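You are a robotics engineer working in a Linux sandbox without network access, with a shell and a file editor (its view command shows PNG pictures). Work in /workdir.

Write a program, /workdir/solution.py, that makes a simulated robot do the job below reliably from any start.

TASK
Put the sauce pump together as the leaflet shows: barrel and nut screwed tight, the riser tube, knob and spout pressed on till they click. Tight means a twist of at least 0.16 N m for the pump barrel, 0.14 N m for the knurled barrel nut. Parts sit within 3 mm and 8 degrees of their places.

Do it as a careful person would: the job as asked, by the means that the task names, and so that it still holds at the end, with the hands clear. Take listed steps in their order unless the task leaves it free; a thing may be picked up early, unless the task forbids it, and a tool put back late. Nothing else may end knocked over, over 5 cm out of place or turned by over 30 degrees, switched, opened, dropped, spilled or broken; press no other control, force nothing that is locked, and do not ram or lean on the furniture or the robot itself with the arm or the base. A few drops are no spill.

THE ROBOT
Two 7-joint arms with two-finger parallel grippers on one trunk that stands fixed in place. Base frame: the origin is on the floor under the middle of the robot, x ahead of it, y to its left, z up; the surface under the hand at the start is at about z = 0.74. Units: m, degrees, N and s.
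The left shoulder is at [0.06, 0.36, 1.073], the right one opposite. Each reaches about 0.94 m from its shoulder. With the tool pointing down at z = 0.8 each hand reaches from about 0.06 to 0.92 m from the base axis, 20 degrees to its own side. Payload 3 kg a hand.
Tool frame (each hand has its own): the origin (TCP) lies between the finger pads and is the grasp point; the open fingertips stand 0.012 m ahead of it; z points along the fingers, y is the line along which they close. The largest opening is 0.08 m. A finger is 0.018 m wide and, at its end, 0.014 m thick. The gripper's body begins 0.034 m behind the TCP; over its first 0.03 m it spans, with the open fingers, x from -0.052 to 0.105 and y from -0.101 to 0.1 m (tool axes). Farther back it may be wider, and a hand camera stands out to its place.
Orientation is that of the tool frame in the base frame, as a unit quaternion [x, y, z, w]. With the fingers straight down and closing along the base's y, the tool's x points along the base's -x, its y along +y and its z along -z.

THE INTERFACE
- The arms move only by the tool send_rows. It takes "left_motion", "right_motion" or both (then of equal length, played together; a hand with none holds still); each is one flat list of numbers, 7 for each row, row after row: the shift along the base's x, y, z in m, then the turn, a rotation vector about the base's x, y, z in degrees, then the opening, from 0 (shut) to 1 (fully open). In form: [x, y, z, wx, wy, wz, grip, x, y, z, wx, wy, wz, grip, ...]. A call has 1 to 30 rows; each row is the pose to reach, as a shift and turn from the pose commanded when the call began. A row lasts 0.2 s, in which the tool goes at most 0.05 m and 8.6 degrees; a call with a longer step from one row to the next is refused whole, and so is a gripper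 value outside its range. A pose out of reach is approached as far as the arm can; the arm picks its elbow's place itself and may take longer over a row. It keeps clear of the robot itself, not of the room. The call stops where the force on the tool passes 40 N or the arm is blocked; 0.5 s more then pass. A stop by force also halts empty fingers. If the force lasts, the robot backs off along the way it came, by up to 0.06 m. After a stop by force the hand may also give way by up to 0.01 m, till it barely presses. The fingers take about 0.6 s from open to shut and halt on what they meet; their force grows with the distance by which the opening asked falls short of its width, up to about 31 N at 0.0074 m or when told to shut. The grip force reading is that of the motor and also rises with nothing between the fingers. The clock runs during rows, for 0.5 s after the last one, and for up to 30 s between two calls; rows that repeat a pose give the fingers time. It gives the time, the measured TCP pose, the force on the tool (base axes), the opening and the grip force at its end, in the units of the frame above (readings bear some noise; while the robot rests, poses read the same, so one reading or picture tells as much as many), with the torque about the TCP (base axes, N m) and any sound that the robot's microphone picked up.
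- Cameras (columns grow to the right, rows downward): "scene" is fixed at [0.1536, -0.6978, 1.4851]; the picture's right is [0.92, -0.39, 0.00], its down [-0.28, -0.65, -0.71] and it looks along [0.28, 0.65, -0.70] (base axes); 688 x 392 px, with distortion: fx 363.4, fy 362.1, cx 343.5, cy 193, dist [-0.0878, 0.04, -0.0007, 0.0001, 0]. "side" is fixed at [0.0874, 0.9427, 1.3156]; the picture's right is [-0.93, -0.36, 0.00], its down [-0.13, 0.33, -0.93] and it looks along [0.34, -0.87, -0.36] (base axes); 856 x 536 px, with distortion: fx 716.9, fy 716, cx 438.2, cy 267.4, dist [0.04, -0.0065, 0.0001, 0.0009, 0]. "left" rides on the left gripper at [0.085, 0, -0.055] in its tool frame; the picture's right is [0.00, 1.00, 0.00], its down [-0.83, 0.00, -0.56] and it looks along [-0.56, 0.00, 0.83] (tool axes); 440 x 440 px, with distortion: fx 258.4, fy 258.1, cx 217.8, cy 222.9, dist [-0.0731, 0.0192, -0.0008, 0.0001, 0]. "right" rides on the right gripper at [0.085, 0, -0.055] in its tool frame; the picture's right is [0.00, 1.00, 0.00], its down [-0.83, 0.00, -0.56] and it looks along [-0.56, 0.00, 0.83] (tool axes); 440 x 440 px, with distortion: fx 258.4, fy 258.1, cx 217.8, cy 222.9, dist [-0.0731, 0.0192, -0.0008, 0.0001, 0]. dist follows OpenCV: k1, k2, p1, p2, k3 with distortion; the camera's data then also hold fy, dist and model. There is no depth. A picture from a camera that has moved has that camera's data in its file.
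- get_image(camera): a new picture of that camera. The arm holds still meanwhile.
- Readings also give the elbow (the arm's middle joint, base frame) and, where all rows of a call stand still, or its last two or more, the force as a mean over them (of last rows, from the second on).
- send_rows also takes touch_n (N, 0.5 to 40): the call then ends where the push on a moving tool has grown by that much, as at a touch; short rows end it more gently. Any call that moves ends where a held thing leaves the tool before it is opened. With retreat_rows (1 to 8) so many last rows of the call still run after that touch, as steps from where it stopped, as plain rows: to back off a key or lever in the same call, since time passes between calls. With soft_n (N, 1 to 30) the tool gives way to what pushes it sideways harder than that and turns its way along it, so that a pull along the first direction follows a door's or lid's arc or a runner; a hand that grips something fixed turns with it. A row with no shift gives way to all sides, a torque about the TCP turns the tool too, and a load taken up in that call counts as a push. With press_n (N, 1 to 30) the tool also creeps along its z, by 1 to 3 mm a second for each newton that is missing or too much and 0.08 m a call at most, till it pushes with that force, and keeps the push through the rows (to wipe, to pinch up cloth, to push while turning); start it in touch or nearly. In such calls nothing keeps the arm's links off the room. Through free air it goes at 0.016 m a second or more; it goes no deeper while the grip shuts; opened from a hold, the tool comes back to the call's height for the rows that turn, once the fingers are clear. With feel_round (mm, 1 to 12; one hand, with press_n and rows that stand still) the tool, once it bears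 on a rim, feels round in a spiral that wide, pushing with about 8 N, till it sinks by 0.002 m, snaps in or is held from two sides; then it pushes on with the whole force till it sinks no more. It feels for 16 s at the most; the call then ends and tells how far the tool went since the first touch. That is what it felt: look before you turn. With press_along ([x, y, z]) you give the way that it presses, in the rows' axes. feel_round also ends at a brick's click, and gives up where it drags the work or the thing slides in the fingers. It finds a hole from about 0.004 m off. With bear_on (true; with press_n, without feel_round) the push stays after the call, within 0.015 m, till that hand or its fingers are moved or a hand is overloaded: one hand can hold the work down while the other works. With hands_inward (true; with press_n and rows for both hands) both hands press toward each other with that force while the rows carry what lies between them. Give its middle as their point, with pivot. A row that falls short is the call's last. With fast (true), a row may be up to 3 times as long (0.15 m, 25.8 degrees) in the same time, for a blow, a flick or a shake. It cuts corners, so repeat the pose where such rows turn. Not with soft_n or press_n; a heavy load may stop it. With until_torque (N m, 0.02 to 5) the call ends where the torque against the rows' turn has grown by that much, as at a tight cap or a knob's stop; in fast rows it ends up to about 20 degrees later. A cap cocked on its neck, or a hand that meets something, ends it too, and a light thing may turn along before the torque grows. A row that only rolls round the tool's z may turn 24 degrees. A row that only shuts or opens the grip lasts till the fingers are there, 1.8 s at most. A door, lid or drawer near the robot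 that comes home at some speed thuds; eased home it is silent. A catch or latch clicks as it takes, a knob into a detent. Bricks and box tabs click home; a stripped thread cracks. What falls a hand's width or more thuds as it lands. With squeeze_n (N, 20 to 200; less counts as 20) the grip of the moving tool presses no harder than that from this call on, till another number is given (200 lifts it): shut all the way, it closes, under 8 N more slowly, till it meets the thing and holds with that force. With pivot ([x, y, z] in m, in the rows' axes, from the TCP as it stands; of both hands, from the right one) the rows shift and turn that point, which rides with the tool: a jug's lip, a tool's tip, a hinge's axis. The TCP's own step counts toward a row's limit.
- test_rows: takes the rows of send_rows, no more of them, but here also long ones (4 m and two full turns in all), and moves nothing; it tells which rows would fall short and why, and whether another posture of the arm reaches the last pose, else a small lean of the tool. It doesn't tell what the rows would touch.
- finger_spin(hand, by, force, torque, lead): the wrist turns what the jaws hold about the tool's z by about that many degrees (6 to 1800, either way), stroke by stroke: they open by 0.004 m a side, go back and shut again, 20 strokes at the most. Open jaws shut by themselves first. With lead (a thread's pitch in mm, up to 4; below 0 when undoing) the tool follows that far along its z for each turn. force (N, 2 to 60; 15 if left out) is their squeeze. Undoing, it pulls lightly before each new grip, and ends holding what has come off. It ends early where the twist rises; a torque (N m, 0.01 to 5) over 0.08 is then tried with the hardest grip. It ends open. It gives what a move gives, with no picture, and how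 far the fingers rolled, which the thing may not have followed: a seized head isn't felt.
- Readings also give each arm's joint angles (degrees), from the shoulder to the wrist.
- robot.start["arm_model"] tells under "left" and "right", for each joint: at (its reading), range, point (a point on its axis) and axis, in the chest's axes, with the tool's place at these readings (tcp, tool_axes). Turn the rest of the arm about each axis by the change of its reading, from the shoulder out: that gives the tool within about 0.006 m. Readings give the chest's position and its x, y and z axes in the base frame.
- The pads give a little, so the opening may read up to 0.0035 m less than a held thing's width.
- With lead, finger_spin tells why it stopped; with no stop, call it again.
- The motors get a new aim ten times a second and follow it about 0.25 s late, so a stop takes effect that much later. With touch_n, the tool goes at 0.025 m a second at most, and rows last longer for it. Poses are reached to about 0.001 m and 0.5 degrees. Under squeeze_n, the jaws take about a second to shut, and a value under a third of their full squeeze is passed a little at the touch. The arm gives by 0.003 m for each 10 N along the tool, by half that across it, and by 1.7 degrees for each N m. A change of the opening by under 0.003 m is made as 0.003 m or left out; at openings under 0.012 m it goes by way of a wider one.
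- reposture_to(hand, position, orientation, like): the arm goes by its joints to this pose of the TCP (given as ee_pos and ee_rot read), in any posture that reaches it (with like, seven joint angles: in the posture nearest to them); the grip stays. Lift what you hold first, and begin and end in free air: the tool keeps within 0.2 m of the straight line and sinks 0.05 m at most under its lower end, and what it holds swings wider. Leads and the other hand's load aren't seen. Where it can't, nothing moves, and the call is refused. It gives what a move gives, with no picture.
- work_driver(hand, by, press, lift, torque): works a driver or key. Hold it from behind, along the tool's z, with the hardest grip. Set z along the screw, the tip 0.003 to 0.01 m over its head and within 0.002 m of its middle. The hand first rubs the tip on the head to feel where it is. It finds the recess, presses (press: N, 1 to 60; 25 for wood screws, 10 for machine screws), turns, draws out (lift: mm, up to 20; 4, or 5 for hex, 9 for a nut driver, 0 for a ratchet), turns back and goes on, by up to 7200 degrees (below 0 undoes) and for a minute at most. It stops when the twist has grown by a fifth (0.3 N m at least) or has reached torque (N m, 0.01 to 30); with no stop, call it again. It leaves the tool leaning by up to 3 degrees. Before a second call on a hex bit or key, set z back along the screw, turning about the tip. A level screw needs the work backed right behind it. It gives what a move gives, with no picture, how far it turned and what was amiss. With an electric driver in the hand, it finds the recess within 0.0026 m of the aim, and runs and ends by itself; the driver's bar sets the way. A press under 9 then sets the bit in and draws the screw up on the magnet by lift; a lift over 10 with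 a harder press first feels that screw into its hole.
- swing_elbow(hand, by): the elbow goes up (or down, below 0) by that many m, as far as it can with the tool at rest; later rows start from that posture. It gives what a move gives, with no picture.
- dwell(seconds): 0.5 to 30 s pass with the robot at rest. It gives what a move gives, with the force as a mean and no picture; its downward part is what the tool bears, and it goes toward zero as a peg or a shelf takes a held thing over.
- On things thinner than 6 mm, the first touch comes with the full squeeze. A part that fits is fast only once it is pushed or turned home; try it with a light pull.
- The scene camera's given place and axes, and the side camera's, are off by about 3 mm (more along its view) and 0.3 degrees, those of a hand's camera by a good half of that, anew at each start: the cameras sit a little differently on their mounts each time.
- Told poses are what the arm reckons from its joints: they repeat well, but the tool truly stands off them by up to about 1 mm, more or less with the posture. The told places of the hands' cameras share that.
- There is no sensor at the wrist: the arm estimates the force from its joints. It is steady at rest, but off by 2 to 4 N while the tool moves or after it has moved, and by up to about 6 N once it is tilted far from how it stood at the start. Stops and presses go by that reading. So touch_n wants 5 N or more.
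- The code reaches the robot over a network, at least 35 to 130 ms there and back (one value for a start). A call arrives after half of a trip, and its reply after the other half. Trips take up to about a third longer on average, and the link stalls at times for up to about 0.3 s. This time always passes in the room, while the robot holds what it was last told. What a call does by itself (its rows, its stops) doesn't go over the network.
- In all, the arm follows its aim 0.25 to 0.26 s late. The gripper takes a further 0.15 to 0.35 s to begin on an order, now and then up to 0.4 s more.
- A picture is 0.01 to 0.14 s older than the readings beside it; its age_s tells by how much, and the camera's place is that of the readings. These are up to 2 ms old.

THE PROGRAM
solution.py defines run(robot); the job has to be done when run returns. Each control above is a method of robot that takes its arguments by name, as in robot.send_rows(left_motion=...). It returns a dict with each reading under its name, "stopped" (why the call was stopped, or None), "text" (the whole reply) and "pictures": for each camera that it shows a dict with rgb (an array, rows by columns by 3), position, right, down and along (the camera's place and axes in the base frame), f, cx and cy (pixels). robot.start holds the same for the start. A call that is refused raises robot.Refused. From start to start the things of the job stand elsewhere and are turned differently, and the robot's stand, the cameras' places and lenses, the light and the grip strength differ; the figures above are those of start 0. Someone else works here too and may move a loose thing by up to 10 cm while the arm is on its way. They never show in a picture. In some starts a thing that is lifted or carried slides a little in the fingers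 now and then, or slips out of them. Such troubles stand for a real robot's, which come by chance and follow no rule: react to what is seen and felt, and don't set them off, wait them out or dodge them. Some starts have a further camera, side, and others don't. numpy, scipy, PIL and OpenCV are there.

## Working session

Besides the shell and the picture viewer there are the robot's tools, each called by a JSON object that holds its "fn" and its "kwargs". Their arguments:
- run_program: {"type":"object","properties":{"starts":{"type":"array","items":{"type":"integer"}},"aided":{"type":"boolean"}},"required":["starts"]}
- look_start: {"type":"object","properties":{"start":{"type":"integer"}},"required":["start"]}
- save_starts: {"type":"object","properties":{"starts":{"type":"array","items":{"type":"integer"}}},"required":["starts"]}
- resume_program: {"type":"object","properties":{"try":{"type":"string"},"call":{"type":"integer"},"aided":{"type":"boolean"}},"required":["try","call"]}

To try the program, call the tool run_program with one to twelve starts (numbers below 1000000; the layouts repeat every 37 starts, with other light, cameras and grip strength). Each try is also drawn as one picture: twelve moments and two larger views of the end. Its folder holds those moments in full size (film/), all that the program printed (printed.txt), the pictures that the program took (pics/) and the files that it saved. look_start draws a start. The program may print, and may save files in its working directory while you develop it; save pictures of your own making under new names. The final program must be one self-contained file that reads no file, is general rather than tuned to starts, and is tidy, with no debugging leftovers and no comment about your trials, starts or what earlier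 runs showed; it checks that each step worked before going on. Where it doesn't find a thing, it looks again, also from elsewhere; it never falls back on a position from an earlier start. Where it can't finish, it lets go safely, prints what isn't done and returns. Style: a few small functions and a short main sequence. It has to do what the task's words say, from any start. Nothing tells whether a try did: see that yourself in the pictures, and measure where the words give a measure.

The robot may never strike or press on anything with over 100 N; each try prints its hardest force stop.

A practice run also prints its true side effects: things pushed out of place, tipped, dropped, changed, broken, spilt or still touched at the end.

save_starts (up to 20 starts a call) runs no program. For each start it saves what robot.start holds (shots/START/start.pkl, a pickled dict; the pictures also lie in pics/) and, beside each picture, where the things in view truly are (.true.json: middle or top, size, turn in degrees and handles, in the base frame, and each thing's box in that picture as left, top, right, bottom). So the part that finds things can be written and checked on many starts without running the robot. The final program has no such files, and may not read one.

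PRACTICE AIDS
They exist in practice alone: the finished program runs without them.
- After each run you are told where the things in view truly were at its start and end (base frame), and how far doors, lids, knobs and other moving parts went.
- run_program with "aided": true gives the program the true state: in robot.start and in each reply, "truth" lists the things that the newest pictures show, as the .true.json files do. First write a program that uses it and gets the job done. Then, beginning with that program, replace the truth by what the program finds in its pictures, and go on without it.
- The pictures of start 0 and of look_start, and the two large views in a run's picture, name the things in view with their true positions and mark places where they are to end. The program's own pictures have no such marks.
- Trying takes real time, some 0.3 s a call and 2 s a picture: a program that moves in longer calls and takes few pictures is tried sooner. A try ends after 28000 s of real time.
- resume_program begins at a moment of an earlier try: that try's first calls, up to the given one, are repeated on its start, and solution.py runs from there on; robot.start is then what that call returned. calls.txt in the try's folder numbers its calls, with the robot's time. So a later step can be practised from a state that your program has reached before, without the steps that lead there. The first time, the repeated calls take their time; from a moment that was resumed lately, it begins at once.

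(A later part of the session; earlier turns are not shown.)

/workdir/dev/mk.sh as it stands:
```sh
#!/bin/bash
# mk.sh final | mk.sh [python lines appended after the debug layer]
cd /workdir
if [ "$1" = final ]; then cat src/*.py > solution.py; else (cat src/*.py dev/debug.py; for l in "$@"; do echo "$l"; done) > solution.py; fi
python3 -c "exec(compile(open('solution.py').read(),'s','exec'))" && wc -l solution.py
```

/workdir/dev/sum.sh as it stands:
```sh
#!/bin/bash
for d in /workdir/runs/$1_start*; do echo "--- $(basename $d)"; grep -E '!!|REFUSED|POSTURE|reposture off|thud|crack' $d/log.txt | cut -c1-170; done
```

{"fn": "run_program", "kwargs": {"starts": [115,116,119,128,132,133,134,135,136,137], "aided": true}}

```text
start 115: the program ran to its end; ended at 1082 s after 527 calls; force stops 0; side effects: none; picture: runs/042_start115/film.png
truly, at the start (base frame, m): valve block middle [0.638, -0.059, 0.764], turned -74.0 degrees; large valve ball middle [0.54, 0.165, 0.771], turned -90.0 degrees; small valve ball middle [0.54, 0.095, 0.767], turned -90.0 degrees; barrel seal middle [0.545, 0.233, 0.764], turned -90.0 degrees; pump lid middle [0.755, -0.275, 0.772], turned -90.0 degrees; return spring middle [0.598, 0.145, 0.78], turned -108.0 degrees; plunger middle [0.68, 0.155, 0.807], turned 121.0 degrees; portion collar middle [0.492, -0.278, 0.754], turned 96.0 degrees; portion collar middle [0.658, -0.302, 0.759], turned 177.0 degrees; pump barrel middle [0.755, 0.225, 0.798], turned -90.0 degrees; riser tube middle [0.811, 0.132, 0.767], turned 70.0 degrees; knurled barrel nut middle [0.619, -0.215, 0.762], turned -102.0 degrees; plunger knob middle [0.529, -0.205, 0.765], turned 93.0 degrees; sauce spout middle [0.547, -0.396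, 0.758], turned -25.0 degrees; lid board middle [0.655, -0.275, 0.752], turned -90.0 degrees; barrel board middle [0.655, 0.165, 0.757], turned -90.0 degrees
truly, at the end (base frame, m): valve block middle [0.637, -0.058, 0.764], turned -75.0 degrees; large valve ball middle [0.63, -0.034, 0.757], turned -148.0 degrees; small valve ball middle [0.648, -0.099, 0.76], turned -55.0 degrees; barrel seal middle [0.63, -0.035, 0.773], turned -106.0 degrees; pump lid middle [0.639, -0.062, 0.857], turned -75.0 degrees; return spring middle [0.63, -0.036, 0.797], turned -108.0 degrees; plunger middle [0.631, -0.035, 0.879], turned 128.0 degrees; portion collar middle [0.631, -0.035, 0.878], turned -111.0 degrees; portion collar middle [0.631, -0.035, 0.89], turned -171.0 degrees; pump barrel middle [0.631, -0.035, 0.821], turned -54.0 degrees; riser tube middle [0.648, -0.099, 0.839], turned 33.0 degrees; knurled barrel nut middle [0.631, -0.035, 0.863], turned -90.0 degrees; plunger knob middle [0.631, -0.035, 0.935], turned 93.0 degrees; sauce spout middle [0.609, -0.109, 0.914], turned -75.0 degrees
The pump is assembled.

start 116: the program ran to its end; ended at 1229 s after 581 calls; force stops 0; side effects: none; picture: runs/042_start116/film.png
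truly, at the start (base frame, m): valve block middle [0.613, -0.054, 0.764], turned -70.0 degrees; large valve ball middle [0.54, 0.165, 0.771], turned -90.0 degrees; small valve ball middle [0.54, 0.095, 0.767], turned -90.0 degrees; barrel seal middle [0.545, 0.233, 0.764], turned -90.0 degrees; pump lid middle [0.755, -0.275, 0.772], turned -90.0 degrees; return spring middle [0.474, 0.149, 0.767], turned -43.0 degrees; plunger middle [0.504, 0.311, 0.794], turned -152.0 degrees; portion collar middle [0.652, -0.288, 0.759], turned -93.0 degrees; portion collar middle [0.55, -0.285, 0.759], turned -90.0 degrees; pump barrel middle [0.755, 0.225, 0.798], turned -90.0 degrees; riser tube middle [0.794, 0.117, 0.768], turned 105.0 degrees; knurled barrel nut middle [0.645, -0.21, 0.762], turned -90.0 degrees; plunger knob middle [0.528, -0.219, 0.765], turned -146.0 degrees; sauce spout middle [0.642, -0.413, 0.749], turned 172.0 degrees; lid board middle [0.655, -0.275, 0.752], turned -90.0 degrees; barrel board middle [0.655, 0.165, 0.757], turned -90.0 degrees
truly, at the end (base frame, m): valve block middle [0.612, -0.054, 0.764], turned -71.0 degrees; large valve ball middle [0.603, -0.031, 0.757], turned -170.0 degrees; small valve ball middle [0.626, -0.094, 0.76], turned -126.0 degrees; barrel seal middle [0.603, -0.032, 0.773], turned -73.0 degrees; pump lid middle [0.613, -0.059, 0.857], turned -71.0 degrees; return spring middle [0.604, -0.031, 0.797], turned -97.0 degrees; plunger middle [0.604, -0.032, 0.879], turned 166.0 degrees; portion collar middle [0.604, -0.032, 0.878], turned -76.0 degrees; portion collar middle [0.604, -0.031, 0.89], turned -81.0 degrees; pump barrel middle [0.604, -0.032, 0.821], turned -97.0 degrees; riser tube middle [0.626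, -0.094, 0.839], turned 149.0 degrees; knurled barrel nut middle [0.604, -0.032, 0.863], turned 35.0 degrees; plunger knob middle [0.604, -0.032, 0.935], turned -166.0 degrees; sauce spout middle [0.588, -0.106, 0.914], turned -72.0 degrees
Trying again: the riser left the left hand.
Trying again: the nut left the right hand.
Trying again: the spout left the right hand.
The pump is assembled.

start 119: the program ran to its end; ended at 1134 s after 536 calls; force stops 0; side effects: none; picture: runs/042_start119/film.png
truly, at the start (base frame, m): valve block middle [0.501, -0.017, 0.764], turned -84.0 degrees; large valve ball middle [0.39, 0.215, 0.771], turned -90.0 degrees; small valve ball middle [0.39, 0.145, 0.767], turned -90.0 degrees; barrel seal middle [0.395, 0.283, 0.764], turned -90.0 degrees; pump lid middle [0.605, -0.225, 0.772], turned -90.0 degrees; return spring middle [0.432, 0.175, 0.78], turned 91.0 degrees; plunger middle [0.326, 0.347, 0.794], turned 1.0 degrees; portion collar middle [0.499, -0.246, 0.759], turned -160.0 degrees; portion collar middle [0.34, -0.241, 0.753], turned 145.0 degrees; pump barrel middle [0.605, 0.275, 0.798], turned -90.0 degrees; riser tube middle [0.691, 0.18, 0.755], turned 10.0 degrees; knurled barrel nut middle [0.466, -0.159, 0.762], turned 39.0 degrees; plunger knob middle [0.339, -0.152, 0.76], turned 171.0 degrees; sauce spout middle [0.483, -0.39, 0.749], turned 30.0 degrees; lid board middle [0.505, -0.225, 0.752], turned -90.0 degrees; barrel board middle [0.505, 0.215, 0.757], turned -90.0 degrees
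truly, at the end (base frame, m): valve block middle [0.502, -0.017, 0.764], turned -85.0 degrees; large valve ball middle [0.501, 0.008, 0.757], turned -116.0 degrees; small valve ball middle [0.506, -0.059, 0.76], turned -36.0 degrees; barrel seal middle [0.5, 0.007, 0.773], turned -95.0 degrees; pump lid middle [0.504, -0.021, 0.857], turned -85.0 degrees; return spring middle [0.501, 0.008, 0.797], turned 111.0 degrees; plunger middle [0.501, 0.007, 0.879], turned -39.0 degrees; portion collar middle [0.501, 0.007, 0.878], turned -155.0 degrees; portion collar middle [0.501, 0.007, 0.89], turned -106.0 degrees; pump barrel middle [0.5, 0.007, 0.821], turned -97.0 degrees; riser tube middle [0.506, -0.058, 0.839], turned 41.0 degrees; knurled barrel nut middle [0.5, 0.007, 0.863], turned 60.0 degrees; plunger knob middle [0.501, 0.007, 0.935], turned 22.0 degrees; sauce spout middle [0.466, -0.062, 0.914], turned -85.0 degrees; lid board middle [0.505, -0.225, 0.752], turned -90.0 degrees; barrel board middle [0.505, 0.215, 0.757], turned -90.0 degrees
Trying again: the riser left the left hand.
The pump is assembled.

start 128: the program ran to its end; ended at 1014 s after 486 calls; force stops 1, the hardest at 40 N; side effects: none; picture: runs/042_start128/film.png
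truly, at the start (base frame, m): valve block middle [0.517, 0.008, 0.764], turned -83.0 degrees; large valve ball middle [0.431, 0.231, 0.771], turned -93.0 degrees; small valve ball middle [0.428, 0.161, 0.767], turned -93.0 degrees; barrel seal middle [0.439, 0.299, 0.764], turned -93.0 degrees; pump lid middle [0.646, -0.226, 0.772], turned -90.0 degrees; return spring middle [0.561, 0.193, 0.78], turned -10.0 degrees; plunger middle [0.434, 0.36, 0.794], turned 140.0 degrees; portion collar middle [0.511, -0.235, 0.759], turned -90.0 degrees; portion collar middle [0.423, -0.252, 0.759], turned 87.0 degrees; pump barrel middle [0.649, 0.281, 0.798], turned -93.0 degrees; riser tube middle [0.643, 0.171, 0.821], turned -93.0 degrees; knurled barrel nut middle [0.537, -0.16, 0.762], turned -90.0 degrees; plunger knob middle [0.442, -0.159, 0.765], turned -90.0 degrees; sauce spout middle [0.554, -0.373, 0.754], turned 52.0 degrees; lid board middle [0.546, -0.225, 0.752], turned -90.0 degrees; barrel board middle [0.546, 0.226, 0.757], turned -93.0 degrees
truly, at the end (base frame, m): valve block middle [0.515, 0.008, 0.764], turned -93.0 degrees; large valve ball middle [0.516, 0.032, 0.757], turned -129.0 degrees; small valve ball middle [0.513, -0.034, 0.76], turned -81.0 degrees; barrel seal middle [0.516, 0.032, 0.773], turned -64.0 degrees; pump lid middle [0.516, 0.003, 0.857], turned -93.0 degrees; return spring middle [0.516, 0.031, 0.797], turned -91.0 degrees; plunger middle [0.517, 0.031, 0.879], turned 97.0 degrees; portion collar middle [0.517, 0.032, 0.878], turned -82.0 degrees; portion collar middle [0.517, 0.032, 0.89], turned 60.0 degrees; pump barrel middle [0.516, 0.032, 0.821], turned -115.0 degrees; riser tube middle [0.513, -0.034, 0.839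], turned -105.0 degrees; knurled barrel nut middle [0.516, 0.032, 0.863], turned -101.0 degrees; plunger knob middle [0.517, 0.031, 0.935], turned -63.0 degrees; sauce spout middle [0.473, -0.032, 0.914], turned -93.0 degrees; barrel board middle [0.546, 0.226, 0.757], turned -93.0 degrees; lid board middle [0.546, -0.225, 0.752], turned -90.0 degrees
The pump is assembled.

start 132: the program ran to its end; ended at 1122 s after 515 calls; force stops 0; side effects: none; picture: runs/042_start132/film.png
truly, at the start (base frame, m): valve block middle [0.58, -0.046, 0.764], turned -96.0 degrees; large valve ball middle [0.54, 0.165, 0.771], turned -90.0 degrees; small valve ball middle [0.54, 0.095, 0.767], turned -90.0 degrees; barrel seal middle [0.545, 0.233, 0.764], turned -90.0 degrees; pump lid middle [0.752, -0.277, 0.772], turned -90.0 degrees; return spring middle [0.518, 0.316, 0.767], turned 61.0 degrees; plunger middle [0.48, 0.191, 0.794], turned -1.0 degrees; portion collar middle [0.652, -0.28, 0.759], turned 21.0 degrees; portion collar middle [0.592, -0.273, 0.759], turned -61.0 degrees; pump barrel middle [0.755, 0.225, 0.798], turned -90.0 degrees; riser tube middle [0.755, 0.115, 0.821], turned -90.0 degrees; knurled barrel nut middle [0.642, -0.212, 0.762], turned -90.0 degrees; plunger knob middle [0.511, -0.214, 0.765], turned -89.0 degrees; sauce spout middle [0.595, -0.377, 0.759], turned -158.0 degrees; lid board middle [0.652, -0.277, 0.752], turned -90.0 degrees; barrel board middle [0.655, 0.165, 0.757], turned -90.0 degrees
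truly, at the end (base frame, m): valve block middle [0.578, -0.045, 0.764], turned -97.0 degrees; large valve ball middle [0.581, -0.021, 0.757], turned -131.0 degrees; small valve ball middle [0.573, -0.087, 0.76], turned -98.0 degrees; barrel seal middle [0.581, -0.021, 0.773], turned -62.0 degrees; pump lid middle [0.578, -0.049, 0.857], turned -97.0 degrees; return spring middle [0.581, -0.021, 0.797], turned 59.0 degrees; plunger middle [0.581, -0.022, 0.879], turned -22.0 degrees; portion collar middle [0.581, -0.021, 0.878], turned 60.0 degrees; portion collar middle [0.581, -0.021, 0.89], turned -46.0 degrees; pump barrel middle [0.581, -0.021, 0.821], turned -96.0 degrees; riser tube middle [0.573, -0.087, 0.839], turned -136.0 degrees; knurled barrel nut middle [0.581, -0.021, 0.863], turned -108.0 degrees; plunger knob middle [0.581, -0.022, 0.935], turned -116.0 degrees; sauce spout middle [0.533, -0.081, 0.914], turned -98.0 degrees
Trying again: the spout can't be handed over as it is held.
The pump is assembled.

start 133: the program ran to its end; ended at 1088 s after 514 calls; force stops 0; side effects: none; picture: runs/042_start133/film.png
truly, at the start (base frame, m): valve block middle [0.563, -0.055, 0.764], turned -89.0 degrees; large valve ball middle [0.44, 0.165, 0.771], turned -90.0 degrees; small valve ball middle [0.44, 0.095, 0.767], turned -90.0 degrees; barrel seal middle [0.445, 0.233, 0.764], turned -90.0 degrees; pump lid middle [0.655, -0.275, 0.772], turned -90.0 degrees; return spring middle [0.562, 0.139, 0.78], turned -106.0 degrees; plunger middle [0.414, 0.302, 0.794], turned -88.0 degrees; portion collar middle [0.52, -0.285, 0.759], turned -90.0 degrees; portion collar middle [0.449, -0.261, 0.759], turned -160.0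 degrees; pump barrel middle [0.655, 0.225, 0.798], turned -90.0 degrees; riser tube middle [0.626, 0.129, 0.768], turned 175.0 degrees; knurled barrel nut middle [0.545, -0.21, 0.762], turned -90.0 degrees; plunger knob middle [0.414, -0.2, 0.765], turned 132.0 degrees; sauce spout middle [0.38, -0.336, 0.754], turned 3.0 degrees; lid board middle [0.555, -0.275, 0.752], turned -90.0 degrees; barrel board middle [0.555, 0.165, 0.757], turned -90.0 degrees
truly, at the end (base frame, m): valve block middle [0.56, -0.054, 0.764], turned -92.0 degrees; large valve ball middle [0.56, -0.03, 0.757], turned -124.0 degrees; small valve ball middle [0.558, -0.096, 0.76], turned -57.0 degrees; barrel seal middle [0.56, -0.031, 0.773], turned -71.0 degrees; pump lid middle [0.56, -0.059, 0.857], turned -92.0 degrees; return spring middle [0.56, -0.03, 0.797], turned -92.0 degrees; plunger middle [0.561, -0.031, 0.879], turned -125.0 degrees; portion collar middle [0.561, -0.03, 0.878], turned -54.0 degrees; portion collar middle [0.561, -0.03, 0.89], turned -170.0 degrees; pump barrel middle [0.561, -0.03, 0.821], turned -92.0 degrees; riser tube middle [0.558, -0.096, 0.839], turned 115.0 degrees; knurled barrel nut middle [0.561, -0.03, 0.863], turned -103.0 degrees; plunger knob middle [0.561, -0.031, 0.935], turned 114.0 degrees; sauce spout middle [0.518, -0.095, 0.914], turned -91.0 degrees; lid board middle [0.555, -0.275, 0.752], turned -90.0 degrees
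The pump is assembled.

start 134: the program ran to its end; ended at 1032 s after 492 calls; force stops 0; side effects: none; picture: runs/042_start134/film.png
truly, at the start (base frame, m): valve block middle [0.531, -0.111, 0.764], turned -99.0 degrees; large valve ball middle [0.44, 0.115, 0.771], turned -90.0 degrees; small valve ball middle [0.44, 0.045, 0.767], turned -90.0 degrees; barrel seal middle [0.445, 0.183, 0.764], turned -90.0 degrees; pump lid middle [0.655, -0.325, 0.772], turned -90.0 degrees; return spring middle [0.454, 0.246, 0.767], turned 102.0 degrees; plunger middle [0.586, 0.079, 0.807], turned 165.0 degrees; portion collar middle [0.508, -0.346, 0.759], turned 38.0 degrees; portion collar middle [0.394, -0.311, 0.755], turned 85.0 degrees; pump barrel middle [0.655, 0.175, 0.798], turned -90.0 degrees; riser tube middle [0.655, 0.065, 0.821], turned -90.0 degrees; knurled barrel nut middle [0.556, -0.274, 0.762], turned -88.0 degrees; plunger knob middle [0.427, -0.243, 0.765], turned -98.0 degrees; sauce spout middle [0.491, -0.476, 0.749], turned 7.0 degrees; lid board middle [0.555, -0.325, 0.752], turned -90.0 degrees; barrel board middle [0.555, 0.115, 0.757], turned -90.0 degrees
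truly, at the end (base frame, m): valve block middle [0.543, -0.133, 0.764], turned -122.0 degrees; large valve ball middle [0.556, -0.113, 0.757], turned -126.0 degrees; small valve ball middle [0.521, -0.168, 0.76], turned -158.0 degrees; barrel seal middle [0.555, -0.113, 0.773], turned -112.0 degrees; pump lid middle [0.541, -0.137, 0.857], turned -123.0 degrees; return spring middle [0.556, -0.113, 0.797], turned 105.0 degrees; plunger middle [0.555, -0.114, 0.879], turned 150.0 degrees; portion collar middle [0.556, -0.113, 0.878], turned 51.0 degrees; portion collar middle [0.556, -0.113, 0.89], turned -158.0 degrees; pump barrel middle [0.556, -0.113, 0.821], turned -122.0 degrees; riser tube middle [0.52, -0.169, 0.839], turned -139.0 degrees; knurled barrel nut middle [0.556, -0.113, 0.863], turned -91.0 degrees; plunger knob middle [0.555, -0.114, 0.935], turned -105.0 degrees; sauce spout middle [0.487, -0.147, 0.914], turned -123.0 degrees; lid board middle [0.554, -0.328, 0.752], turned -90.0 degrees
Trying again: the riser left the left hand.
The pump is assembled.

start 135: the program ran to its end; ended at 1202 s after 588 calls; force stops 0; side effects: none; picture: runs/042_start135/film.png
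truly, at the start (base frame, m): valve block middle [0.663, -0.006, 0.764], turned -90.0 degrees; large valve ball middle [0.54, 0.215, 0.771], turned -90.0 degrees; small valve ball middle [0.54, 0.145, 0.767], turned -90.0 degrees; barrel seal middle [0.545, 0.283, 0.764], turned -90.0 degrees; pump lid middle [0.755, -0.225, 0.772], turned -90.0 degrees; return spring middle [0.61, 0.176, 0.78], turned -122.0 degrees; plunger middle [0.477, 0.201, 0.794], turned 146.0 degrees; portion collar middle [0.669, -0.227, 0.759], turned 156.0 degrees; portion collar middle [0.571, -0.241, 0.759], turned 60.0 degrees; pump barrel middle [0.755, 0.275, 0.798], turned -90.0 degrees; riser tube middle [0.787, 0.166, 0.768], turned -91.0 degrees; knurled barrel nut middle [0.645, -0.16, 0.762], turned -90.0 degrees; plunger knob middle [0.55, -0.16, 0.765], turned -90.0 degrees; sauce spout middle [0.605, -0.372, 0.749], turned 154.0 degrees; barrel board middle [0.655, 0.215, 0.757], turned -90.0 degrees; lid board middle [0.655, -0.225, 0.752], turned -90.0 degrees
truly, at the end (base frame, m): valve block middle [0.664, -0.005, 0.764], turned -92.0 degrees; large valve ball middle [0.665, 0.018, 0.757], turned -160.0 degrees; small valve ball middle [0.664, -0.048, 0.76], turned 179.0 degrees; barrel seal middle [0.665, 0.019, 0.773], turned -70.0 degrees; pump lid middle [0.665, -0.009, 0.857], turned -92.0 degrees; return spring middle [0.665, 0.019, 0.797], turned -135.0 degrees; plunger middle [0.666, 0.019, 0.879], turned 114.0 degrees; portion collar middle [0.665, 0.019, 0.878], turned 159.0 degrees; portion collar middle [0.666, 0.019, 0.89], turned 26.0 degrees; pump barrel middle [0.665, 0.019, 0.821], turned -79.0 degrees; riser tube middle [0.663, -0.047, 0.839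], turned 120.0 degrees; knurled barrel nut middle [0.665, 0.019, 0.863], turned -69.0 degrees; plunger knob middle [0.666, 0.019, 0.935], turned -70.0 degrees; sauce spout middle [0.623, -0.046, 0.914], turned -91.0 degrees
Trying again: the green collar is not where it was.
The pump is assembled.

start 136: the program ran to its end; ended at 1133 s after 541 calls; force stops 0; side effects: none; picture: runs/042_start136/film.png
truly, at the start (base frame, m): valve block middle [0.444, -0.021, 0.764], turned -85.0 degrees; large valve ball middle [0.39, 0.215, 0.771], turned -90.0 degrees; small valve ball middle [0.39, 0.145, 0.767], turned -90.0 degrees; barrel seal middle [0.395, 0.283, 0.764], turned -90.0 degrees; pump lid middle [0.608, -0.238, 0.772], turned -90.0 degrees; return spring middle [0.46, 0.193, 0.78], turned -51.0 degrees; plunger middle [0.326, 0.321, 0.794], turned 27.0 degrees; portion collar middle [0.471, -0.229, 0.759], turned 9.0 degrees; portion collar middle [0.403, -0.248, 0.759], turned -90.0 degrees; pump barrel middle [0.605, 0.275, 0.798], turned -90.0 degrees; riser tube middle [0.636, 0.176, 0.768], turned -99.0 degrees; knurled barrel nut middle [0.498, -0.173, 0.762], turned -90.0 degrees; plunger knob middle [0.403, -0.173, 0.765], turned -90.0 degrees; sauce spout middle [0.354, -0.306, 0.762], turned 96.0 degrees; lid board middle [0.508, -0.238, 0.752], turned -90.0 degrees; sauce pump leaflet middle [0.809, 0.057, 0.873], turned -84.0 degrees
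truly, at the end (base frame, m): valve block middle [0.448, -0.02, 0.764], turned -87.0 degrees; large valve ball middle [0.447, 0.004, 0.757], turned -135.0 degrees; small valve ball middle [0.45, -0.061, 0.76], turned -46.0 degrees; barrel seal middle [0.446, 0.004, 0.773], turned -102.0 degrees; pump lid middle [0.448, -0.024, 0.857], turned -87.0 degrees; return spring middle [0.446, 0.004, 0.797], turned -105.0 degrees; plunger middle [0.446, 0.004, 0.879], turned -28.0 degrees; portion collar middle [0.446, 0.004, 0.878], turned 22.0 degrees; portion collar middle [0.446, 0.004, 0.89], turned -73.0 degrees; pump barrel middle [0.446, 0.004, 0.821], turned -124.0 degrees; riser tube middle [0.45, -0.062, 0.839], turned 135.0 degrees; knurled barrel nut middle [0.446, 0.004, 0.863], turned -113.0 degrees; plunger knob middle [0.446, 0.004, 0.935], turned -109.0 degrees; sauce spout middle [0.41, -0.064, 0.914], turned -87.0 degrees; lid board middle [0.512, -0.238, 0.752], turned -90.0 degrees; barrel board middle [0.505, 0.215, 0.757], turned -90.0 degrees
Trying again: there is no way to grasp the seal.
The pump is assembled.

start 137: the program ran to its end; ended at 1334 s after 669 calls; force stops 0; side effects: none; picture: runs/042_start137/film.png
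truly, at the start (base frame, m): valve block middle [0.647, -0.002, 0.764], turned -97.0 degrees; large valve ball middle [0.59, 0.215, 0.771], turned -90.0 degrees; small valve ball middle [0.59, 0.145, 0.767], turned -90.0 degrees; barrel seal middle [0.595, 0.283, 0.764], turned -90.0 degrees; pump lid middle [0.799, -0.233, 0.772], turned -90.0 degrees; return spring middle [0.632, 0.204, 0.78], turned -97.0 degrees; plunger middle [0.743, 0.188, 0.807], turned 52.0 degrees; portion collar middle [0.68, -0.249, 0.759], turned 22.0 degrees; portion collar middle [0.511, -0.252, 0.746], turned -155.0 degrees; pump barrel middle [0.805, 0.275, 0.798], turned -90.0 degrees; riser tube middle [0.845, 0.169, 0.768], turned -77.0 degrees; knurled barrel nut middle [0.689, -0.169, 0.762], turned -90.0 degrees; plunger knob middle [0.57, -0.171, 0.765], turned 83.0 degrees; sauce spout middle [0.707, -0.36, 0.76], turned -23.0 degrees; lid board middle [0.699, -0.234, 0.752], turned -90.0 degrees; barrel board middle [0.705, 0.215, 0.757], turned -90.0 degrees
truly, at the end (base frame, m): valve block middle [0.646, -0.002, 0.764], turned -99.0 degrees; large valve ball middle [0.649, 0.023, 0.757], turned -158.0 degrees; small valve ball middle [0.64, -0.043, 0.76], turned -64.0 degrees; barrel seal middle [0.649, 0.022, 0.773], turned -123.0 degrees; pump lid middle [0.645, -0.006, 0.857], turned -100.0 degrees; return spring middle [0.649, 0.023, 0.797], turned -102.0 degrees; plunger middle [0.65, 0.022, 0.879], turned 48.0 degrees; portion collar middle [0.65, 0.022, 0.878], turned 32.0 degrees; portion collar middle [0.65, 0.022, 0.89], turned -58.0 degrees; pump barrel middle [0.649, 0.022, 0.821], turned -39.0 degrees; riser tube middle [0.639, -0.043, 0.839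], turned 9.0 degrees; knurled barrel nut middle [0.649, 0.022, 0.863], turned -67.0 degrees; plunger knob middle [0.65, 0.022, 0.935], turned 109.0 degrees; sauce spout middle [0.599, -0.039, 0.914], turned -96.0 degrees
Trying again: the barrel left the left hand.
Trying again: the riser did not go home; it stayed 4 mm above its place.
Trying again: the riser did not go home; it stayed 4 mm above its place.
Trying again: the riser did not go home; it stayed 4 mm above its place.
Trying again: the spout left the right hand.
The pump is assembled.
```

```bash
cd /workdir; cp -r src src_bak4; dev/mk.sh final; cp solution.py old/final_042.py; dev/sum.sh 042; echo; awk '/== riser/,/== lid/' runs/042_start137/log.txt | cut -c1-190
```

```text
1759 solution.py
--- 042_start115
[526 1077s 1496r] !! The pump is assembled.
--- 042_start116
[186 416s 641r] !! Trying again: the riser left the left hand.
[332 692s 959r] !! Trying again: the nut left the right hand.
[526 1128s 1559r] !! Trying again: the spout left the right hand.
[580 1224s 1680r] !! The pump is assembled.
--- 042_start119
[186 428s 688r] !! Trying again: the riser left the left hand.
[535 1129s 1575r] !! The pump is assembled.
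--- 042_start128
[485 1010s 1451r] !! The pump is assembled.
--- 042_start132
[469 1032s 1458r] !! Trying again: the spout can't be handed over as it is held.
[514 1117s 1571r] !! The pump is assembled.
--- 042_start133
[513 1083s 1547r] !! The pump is assembled.
--- 042_start134
[186 413s 647r] !! Trying again: the riser left the left hand.
[491 1027s 1427r] !! The pump is assembled.
--- 042_start135
[471 982s 1412r] !! Trying again: the green collar is not where it was.
[587 1196s 1682r] !! The pump is assembled.
--- 042_start136
[71 163s 375r] !! Trying again: there is no way to grasp the seal.
[219 498s 772r]    reposture off right [ 43.   3.   0. 134.  -0.  43. -93.] [30.3, 2.8, 12.4, 133.8, -0.9, 43.5, -92.2]
[428 928s 1366r]    reposture off right [ 43.   4.   0. 128.  -0.  48. -37.] [33.3, 4.2, 10.0, 128.3, -1.3, 47.8, -36.0]
[506 1078s 1568r]    REFUSED reposture_to {'like': [27.773, 8.108, 0.0, 120.211, 71.635, 43.965, -194.207], 'position': [0.58, 0.0, 1.051], 'orientation': [0.896, -0.077,
[539 1129s 1647r] !! The pump is assembled.
--- 042_start137
[100 217s 435r] !! Trying again: the barrel left the left hand.
[204 457s 721r]    REFUSED reposture_to {'like': [30.561, 11.989, 0.0, 123.164, 90.308, 34.75, -54.866], 'position': [0.58, 0.0, 0.995], 'orientation': [0.076, 0.886, -0.
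[227 498s 775r] !! Trying again: the riser did not go home; it stayed 4 mm above its place.
[245 534s 821r] !! Trying again: the riser did not go home; it stayed 4 mm above its place.
[263 585s 893r] !! Trying again: the riser did not go home; it stayed 4 mm above its place.
[609 1230s 1774r]    reposture off right [  27.    8.    0.  121.   79.   44. -200.] [8.2, 12.1, 4.1, 112.8, -13.3, 43.1, -85.3]
[609 1230s 1774r]    reply: ['heard: thud', 'stopped (right hand): the held thing left the tool; the commanded pose is now the measured one']
[610 1232s 1775r] !! Trying again: the spout left the right hand.
[667 1329s 1902r] !! The pump is assembled.

[190 429s 688r] == riser
[194 436s 698r]  find riser 0.04 share 0.47 err [-0.1  0.4 -0.6] tilt 86.2/86
[194 436s 701r]  pick riser left [0.837 0.176 0.79 ] lean [  7. -14.] yaw -167 PASS cost 16.0 crowd 0.33
[197 447s 709r]   refine pick riser 3 share 0.45 err [-0.1  0.3 -0.7] tilt 86.3/86
[197 447s 709r]   refine pick riser 1 share 0.41 err [-0.4  0.1 -1.3] tilt 86.7/86
[200 452s 713r]   creep left 0.82 z 791.1 calls 1 F [-0.4, 0.0, 0.6]
[201 453s 714r]   jaws 0.0 -> 3.1 Mz 0.04 0.07
[203 454s 717r]   hold riser share 0.5 moved(tool) [ 0.01 -0.29 -0.  ] turned 1.28 err [-0.6 -0.2 -0.9] tilt 85.0/85
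[204 457s 721r]    REFUSED reposture_to {'like': [30.561, 11.989, 0.0, 123.164, 90.308, 34.75, -54.866], 'position': [0.58, 0.0, 0.995], 'orientation': [0.076, 0.886, -0.431, 0.156]} [[13.0,
[206 465s 730r]  meeting left [0.58  0.    0.995] lean [-52. -14.] yaw -10 right [ 0.576 -0.04   1.007] lean [ 53. -14.] yaw 100 1.5
[207 465s 730r]   hold riser share 0.5 moved(tool) [-0.01  0.11 -0.08] turned 0.79 err [ 0.4 -1.3 -0. ] tilt 40.8/41
[210 469s 737r]   fit hand_over riser share 0.51 moved [-0.24  0.63  0.69] err [ 0.4 -0.2  0.4] tilt 41.1/41
[213 474s 741r]   creep left -0.94 z 1006.2 calls 1 F [1.2, -1.0, 1.7]
[214 475s 743r]   jaws 0.0 -> 21.4 Mz 0.46 0.46
[215 476s 744r]   jaws 19.5 -> 19.2 Mz -0.08 -0.07
[218 480s 750r]   hold riser share 0.49 moved(tool) [-0.52 -0.15  0.25] turned 0.64 err [ 0.  -0.1  0.5] tilt 40.7/41
[220 484s 756r]   hold riser share 0.57 moved(tool) [0.19 0.06 0.04] turned 0.0 err [ 0.7 -0.2  0.8] tilt 0.4/0
[220 484s 756r]   fit measure_block share 0.5 moved [2.05 2.25 0.47] turned 0.18 err [ 1.2  1.1 -1.7] tilt 0.0/0 yaw 0.1
[224 490s 764r]   creep left 24.38 z 899.0 calls 2 F [-1.5, -1.1, -0.5]
[225 494s 770r]    reply: ['the right tool went since the first touch: [0.0006, -0.001, -0.0148]', 'stopped in row 3 (right hand): it sank and bears again, or is held from two sides; the com
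[226 495s 772r]   creep left 9.18 z 883.8 calls 1 F [0.8, -2.3, 0.4]
[226 495s 772r]   lowered False right [ 0.643 -0.043  0.88 ] lean [  8. -13.] yaw 31 [39, 29, -10, 114, 13, 23, -11]
[227 498s 775r]   creep left 0.34 z 909.3 calls 1 F [-0.5, -2.6, -1.6]
[227 498s 775r] !! Trying again: the riser did not go home; it stayed 4 mm above its place.
[235 511s 793r]   fit measure_block share 0.45 moved [-1.56 -1.3   0.27] turned 0.15 err [-0.4 -0.2 -1.4] tilt 0.0/0 yaw -0.1
[238 520s 804r]   hold riser share 0.54 moved(tool) [ 0.14 -0.03 -0.18] turned 0.57 err [ 0.7 -0.3  1.5] tilt 0.8/1
[238 520s 804r]   fit measure_block share 0.57 moved [1.72 1.47 0.12] turned 0.22 err [ 1.2  1.3 -1.3] tilt 0.0/0 yaw -0.3
[242 526s 811r]   creep left 23.12 z 898.0 calls 2 F [-2.5, -2.0, 1.1]
[243 529s 817r]    reply: ['the right tool went since the first touch: [0.0005, -0.0003, -0.0141]', 'stopped in row 3 (right hand): it sank and bears again, or is held from two sides; the co
[244 530s 818r]   creep left 8.82 z 883.7 calls 1 F [-0.2, -1.5, 1.9]
[244 530s 818r]   lowered False right [ 0.643 -0.043  0.88 ] lean [14. -8.] yaw 60 [13, 30, 15, 112, 4, 26, -38]
[245 534s 821r]   creep left 0.3 z 909.6 calls 1 F [-0.6, -2.4, 0.8]
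[245 534s 821r] !! Trying again: the riser did not go home; it stayed 4 mm above its place.
[252 546s 840r]   fit measure_block share 0.45 moved [-1.65 -1.29  0.14] turned 0.22 err [-0.3  0.  -1.2] tilt 0.0/0 yaw -0.1
[255 555s 850r]   hold riser share 0.59 moved(tool) [ 0.85  0.06 -0.72] turned 0.06 err [ 0.7 -0.8  1.8] tilt 0.4/0
[255 555s 850r]   fit measure_block share 0.6 moved [1.   1.39 0.  ] turned 0.04 err [ 0.7  1.4 -1.2] tilt 0.0/0 yaw -0.1
[259 562s 859r]   creep left 9.13 z 883.7 calls 2 F [0.7, -1.3, 1.2]
[260 580s 885r]    reply: ['the right tool went since the first touch: [-0.0018, -0.0008, -0.0006]']
[261 581s 887r]   creep left 8.63 z 883.2 calls 1 F [1.9, -2.2, 2.3]
[261 581s 887r]   lowered False right [ 0.643 -0.042  0.88 ] lean [16.  0.] yaw 90 [14, 31, 13, 108, 14, 35, -76]
[263 585s 893r]   creep left -0.61 z 910.2 calls 2 F [-1.2, -0.8, 0.4]
[263 585s 893r] !! Trying again: the riser did not go home; it stayed 4 mm above its place.
[270 598s 911r]   fit measure_block share 0.44 moved [-1.72 -1.51  0.06] turned 0.86 err [-0.4 -0.  -1.1] tilt 0.0/0 yaw 0.0
[274 607s 924r]   hold riser share 0.62 moved(tool) [-0.68 -0.07  0.22] turned 0.4 err [0.5 0.  1.4] tilt 0.3/1
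[274 607s 927r]   fit measure_block share 0.55 moved [1.49 1.07 0.62] turned 0.05 err [ 1.1  1.  -0.5] tilt 0.0/0 yaw 0.1
[278 613s 935r]   creep left 22.63 z 897.9 calls 2 F [-1.4, -1.9, 1.3]
[279 617s 942r]    reply: ['the right tool went since the first touch: [-0.0003, -0.0017, -0.0145]', 'stopped in row 3 (right hand): it sank and bears again, or is held from two sides; the c
[279 617s 942r]   lowered True right [ 0.642 -0.042  0.88 ] lean [ -0. -17.] yaw -1 [30, 28, -1, 113, -18, 24, 46]
[287 625s 955r]    reply: ['heard: snap']
[288 626s 956r]   press True z 881.9
[289 627s 957r]   jaws 28.0 -> 28.2 Mz 0.21 0.12
[292 632s 962r]   fit measure_block share 0.62 moved [-0.16  0.22 -0.05] turned 0.18 err [ 1.   1.2 -0.5] tilt 0.0/0 yaw 0.3
[292 632s 963r]   sits riser share 0.55 off [-0.33 -0.05 -0.09] err [ 1.3  0.6 -1.1] tilt 0.0/0
[292 632s 963r]  done riser err [ 1.6  0.6 -1. ] tilt 0.0/0
[292 632s 963r] == lid
```

```bash
cd /workdir && cat dev/blk.py; python3 dev/blk.py 042_start134 042_start128 2>&1 | cut -c1-250 | head -40; grep -n -B8 -A4 'passed its limit' runs/042_start128/log.txt | cut -c1-200; awk '/== seal/,/== barrel/' runs/042_start136/log.txt | cut -c1-190
```

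```text
exec(open('/workdir/dev/ev.py').read())
for run in sys.argv[1:]:
    last=None; out=[]
    for e in events(run):
        t=[t for t in e['truth'] if t['name']=='valve block']
        if t:
            c=np.array(t[0]['centre']); y=t[0]['yaw']
            if last is not None and (np.linalg.norm(c-last[0])>0.001 or abs(y-last[1])>0.9): out.append(f"{e['n']}:{len(e['mounted'])}:{np.linalg.norm(c-last[0])*1000:.1f}mm/{y-last[1]:.0f}")
            last=(c,y)
    print(run,out)
042_start134 ['115:3:1.0mm/0', '193:4:27.8mm/-20', '360:8:2.2mm/-3']
042_start128 ['123:3:0.0mm/-1', '131:3:1.4mm/0', '162:3:2.2mm/-7', '171:3:0.0mm/-1', '367:8:1.4mm/-1']
44-[67 148s 339r]   sits small ball share 0.47 off [-0.56  0.18  0.27] err [-0.9  0.  -0.3] tilt 0.0/0
45-[67 148s 339r]  done small ball err [-0.3 -0.2 -0.5] tilt 0.0/0
46-[67 148s 339r] == seal
47-[73 158s 350r]  find seal 0.04 share 0.79 err [-0.1 -0.5 -0.3] tilt 0.0/0
48-[73 158s 351r]  pick seal left [0.439 0.299 0.778] lean [-0.  0.] yaw -121 final cost 0.0 crowd 9.75
49-[75 167s 356r]   refine pick seal 3 share 0.78 err [-0.1 -0.4 -0.3] tilt 0.0/0
50-[75 167s 356r]   refine pick seal 1 share 0.74 err [-0.1 -0.3 -0.3] tilt 0.0/0
51-[79 173s 361r]   creep left 1.45 z 776.3 calls 2 F [-1.3, 0.2, 5.2]
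52:[80 174s 363r]    reply: ['stopped in row 1 (left hand): the force on the tool passed its limit at 40 N (the readings are from after the stop); the commanded pose is now the measured one']
53-[80 174s 363r]   jaws 7.0 -> 2.0 Mz 0.05 0.01
54-[84 180s 371r]   fit measure_block share 0.61 moved [ 0.64 -0.29  0.12] turned 0.16 err [-0.  -0.7 -0.4] tilt 0.0/0 yaw 0.0
55-[88 187s 376r]   creep left 0.13 z 788.7 calls 2 F [-1.0, 0.0, 2.7]
56-[88 187s 376r]   lowered True left [0.514 0.031 0.789] lean [-0.  0.] yaw -85 [26, 31, 9, 124, -10, 26, -42]
[67 153s 365r] == seal
[71 163s 375r]  find seal 0.04 share 0.7 err [-0.5 -0.5 -1.3] tilt 0.0/0
[71 163s 375r] !! Trying again: there is no way to grasp the seal.
[76 176s 389r]  find seal 0.04 share 0.72 err [-0.6 -0.4 -0.8] tilt 0.0/0
[76 176s 391r]  pick seal left [0.394 0.283 0.777] lean [-0.  0.] yaw -71 final cost 0.0 crowd 10.75
[78 183s 396r]   refine pick seal 3 share 0.75 err [-0.5 -0.4 -0.8] tilt 0.0/0
[78 183s 396r]   refine pick seal 1 share 0.78 err [-0.4 -0.3 -0.7] tilt 0.0/0
[82 190s 402r]   creep left 1.74 z 776.1 calls 2 F [1.4, 2.9, 1.7]
[83 191s 404r]   jaws 7.0 -> 3.4 Mz -0.16 -0.15
[87 198s 416r]   fit measure_block share 0.57 moved [-0.24 -0.77  0.16] turned 0.07 err [-1.  -0.6 -0.8] tilt 0.0/0 yaw -0.2
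[91 204s 422r]   creep left 13.29 z 801.5 calls 2 F [1.1, 2.8, 1.4]
[92 208s 428r]    reply: ['the left tool went since the first touch: [0.0001, 0.0012, -0.0164]', 'stopped in row 3 (left hand): it sank and bears again, or is held from two sides; the comman
[92 208s 428r]   lowered True left [0.441 0.002 0.788] lean [-0.  0.] yaw -82 [37, 27, 6, 131, -7, 22, -34]
[93 209s 429r]   jaws 0.0 -> 0.0 Mz -0.12 -0.13
[96 213s 433r]   fit measure_block share 0.56 moved [ 0.02  0.26 -0.26] turned 0.01 err [-1.  -0.4 -1. ] tilt 0.0/0 yaw -0.2
[96 213s 433r]   sits seal share 0.61 off [-0.24  0.31  1.54] err [-0.3  0.1  0.3] tilt 0.0/0
[96 213s 433r]  done seal err [-0.  -0.2 -1.3] tilt 0.0/0
[96 213s 433r] == barrel
```

```bash
cd /workdir && for r in 116 119 134; do echo "--- $r"; awk '/== riser/,/== lid/' runs/042_start$r/log.txt | cut -c1-190 | head -24; done
```

```text
--- 116
[168 380s 607r] == riser
[176 395s 621r]  find riser 0.04 share 0.5 err [0.2 0.6 1.3] tilt 86.1/86
[176 395s 626r]  pick riser left [0.782 0.156 0.774] lean [-21.  -6.] yaw -75 PASS cost 10.42 crowd 2.4
[180 407s 634r]   refine pick riser 3 share 0.53 err [0.2 0.5 1.2] tilt 86.3/86
[180 407s 634r]   refine pick riser 1 share 0.56 err [ 0.5 -0.2  1. ] tilt 86.5/86
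[183 412s 637r]   creep left -0.46 z 773.3 calls 1 F [0.3, 0.2, 0.8]
[184 413s 638r]   jaws 0.0 -> 21.1 Mz 0.01 0.04
[185 415s 640r]    reply: ['stopped in row 6 (left hand): the held thing left the tool; the commanded pose is now the measured one']
[186 416s 641r] !! Trying again: the riser left the left hand.
[195 433s 661r]  find riser 0.33 share 0.42 err [ 0.5  0.4 -0.1] tilt 87.5/86
[200 446s 673r]  find riser 0.04 share 0.45 err [-0.2  0.7  1.1] tilt 87.5/86
[200 446s 676r]  pick riser left [0.833 0.149 0.777] lean [  4. -30.] yaw -167 PASS cost 16.0 crowd 0.54
[202 457s 684r]   refine pick riser 3 share 0.5 err [-0.1  0.3  0.6] tilt 87.4/86
[202 457s 684r]   refine pick riser 1 share 0.59 err [-0.   0.2  0.2] tilt 87.1/86
[205 462s 688r]   creep left -0.74 z 775.8 calls 1 F [-1.3, -1.1, -0.3]
[206 463s 689r]   jaws 0.0 -> 3.2 Mz 0.33 0.29
[208 465s 692r]   hold riser share 0.5 moved(tool) [-0.01  0.24  4.29] turned 0.76 err [-0.3  0.5 -3.2] tilt 86.9/87
[211 472s 699r]  meeting left [ 0.58  -0.     0.995] lean [-45.   0.] yaw 180 right [ 0.58  -0.044  1.001] lean [45.  0.] yaw 90 0.0
[212 472s 700r]   hold riser share 0.46 moved(tool) [ 0.04 -0.31 -0.93] turned 1.1 err [-2.4 -1.1 -0.7] tilt 45.7/45
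[215 476s 706r]   fit hand_over riser share 0.38 moved [1.54 0.81 0.17] err [-1.3 -0.5 -0.7] tilt 45.9/45
[218 480s 711r]   creep left -0.12 z 1000.9 calls 1 F [-1.6, -0.1, 0.9]
[219 482s 712r]   jaws 0.0 -> 21.6 Mz 0.02 -0.12
[220 483s 714r]   jaws 19.5 -> 19.3 Mz -0.23 -0.07
[223 488s 721r]   hold riser share 0.4 moved(tool) [-0.81  0.11  0.84] turned 0.1 err [-0.1  0.8  0.1] tilt 45.8/45
--- 119
[172 395s 647r] == riser
[176 404s 658r]  find riser 0.04 share 0.3 err [-0.1  3.4  2.4] tilt 98.9/86
[176 404s 668r]  pick riser left [0.681 0.233 0.769] lean [-12.  12.] yaw -74 PASS cost 10.05 crowd 3.16
[178 415s 675r]   refine pick riser 3 share 0.33 err [-0.   3.1  1.8] tilt 97.6/86
[178 415s 675r]   refine pick riser 1 share 0.41 err [0.2 2.5 1.5] tilt 97.0/86
[181 420s 679r]   creep left -0.11 z 766.9 calls 1 F [-2.6, 1.4, -1.3]
[182 421s 680r]   jaws 0.0 -> 19.6 Mz 0.27 0.28
[184 423s 682r]   hold riser share 0.08 moved(tool) [0. 0. 0.] turned 0.0 err [ 8.3 -2.1 30.2] tilt 99.0/116
[185 426s 687r]    reply: ['stopped in row 3 (left hand): the held thing left the tool; the commanded pose is now the measured one']
[186 428s 688r] !! Trying again: the riser left the left hand.
[195 444s 703r]   refine missing spring 3 share 0.39 err [-1.2 -0.7 -0.9] tilt 0.0/0
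[195 444s 708r]  find riser 0.33 share 0.47 err [-0.  -0.5 -0.9] tilt 86.6/86
[201 458s 723r]  find riser 0.04 share 0.49 err [-0.3 -0.1  0.6] tilt 87.0/86
[201 458s 729r]  pick riser left [0.694 0.264 0.762] lean [-3. -0.] yaw -85 PASS cost 10.67 crowd 2.3
[203 470s 737r]   refine pick riser 3 share 0.51 err [-0.2 -0.1  0.4] tilt 86.9/86
[203 470s 737r]   refine pick riser 1 share 0.57 err [-0.2 -0.1  0.3] tilt 87.1/86
[206 475s 740r]   creep left -0.01 z 762.1 calls 1 F [-2.2, 0.0, 0.0]
[207 477s 741r]   jaws 0.0 -> 20.9 Mz 0.14 0.09
[209 478s 744r]   hold riser share 0.57 moved(tool) [-0.54  0.09 -0.02] turned 0.1 err [ 0.3 -0.5 -0.1] tilt 87.0/86
[211 485s 753r]  meeting left [ 0.58  -0.     0.996] lean [-45. -12.] yaw -96 right [ 0.571 -0.046  1.03 ] lean [ 46. -12.] yaw 81 0.0
[212 485s 754r]   hold riser share 0.58 moved(tool) [-0.01 -0.19  0.08] turned 0.14 err [-0.6 -0.6  0.9] tilt 47.0/47
[215 489s 759r]   fit hand_over riser share 0.52 moved [ 1.3   0.42 -1.39] err [ 0.2  0.3 -0.1] tilt 46.6/47
[218 494s 763r]   creep left 0.5 z 1029.6 calls 1 F [-1.1, 1.1, 0.1]
[219 495s 765r]   jaws 0.0 -> 21.4 Mz -0.02 -0.1
--- 134
[171 382s 617r] == riser
[176 394s 629r]  find riser 0.04 share 0.54 err [-0.3 -0.2  1.1] tilt 0.0/0
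[176 394s 629r]  pick riser left [0.655 0.065 0.866] lean [-0.  0.] yaw -76 final cost 0.0 crowd 0.09
[178 400s 633r]   refine pick riser 3 share 0.55 err [-0.2 -0.1  0.9] tilt 0.0/0
[178 400s 633r]   refine pick riser 1 share 0.59 err [-0.2 -0.   0.7] tilt 0.0/0
[181 405s 637r]   creep left 0.09 z 865.5 calls 1 F [0.0, 1.9, 2.8]
[182 406s 638r]   jaws 0.0 -> 21.3 Mz 0.07 0.07
[184 408s 641r]   hold riser share 0.27 moved(tool) [0.15 0.   0.52] turned 0.06 err [-0.1  0.3 34.2] tilt 0.2/0
[185 412s 645r]    reply: ['heard: snap', 'stopped in row 15 (left hand): the held thing left the tool; the commanded pose is now the measured one']
[186 413s 647r] !! Trying again: the riser left the left hand.
[193 426s 665r]   fit measure_block share 0.08 moved [ 0.18  0.22 -0.02] turned 6.52 err [-10.2  23.4  -0.8] tilt 0.0/0 yaw 26.1
[198 440s 676r]  find block 0.04 share 0.41 err [ 0.5 -0.3 -0.1] tilt 0.0/0 yaw -0.0
[200 444s 681r]   fit measure_block share 0.53 moved [ 0.13 -0.31 -0.27] turned 0.04 err [ 0.7 -0.6 -0.3] tilt 0.0/0 yaw -0.1
[200 444s 681r]   sits riser share 0.4 off [-0.19  0.3  -0.22] err [ 0.  -0.1 -1.1] tilt 0.0/0
[202 446s 683r]   fit measure_block share 0.49 moved [ 0.12  0.24 -0.13] turned 0.0 err [ 0.8 -0.3 -0.5] tilt 0.0/0 yaw -0.1
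[202 446s 683r]   sits riser share 0.37 off [-0.19  0.3  -0.21] err [ 0.1  0.1 -1.2] tilt 0.0/0
[202 446s 683r]  done riser err [ 0.3 -0.2 -1. ] tilt 0.0/0
[202 446s 683r] == lid
```

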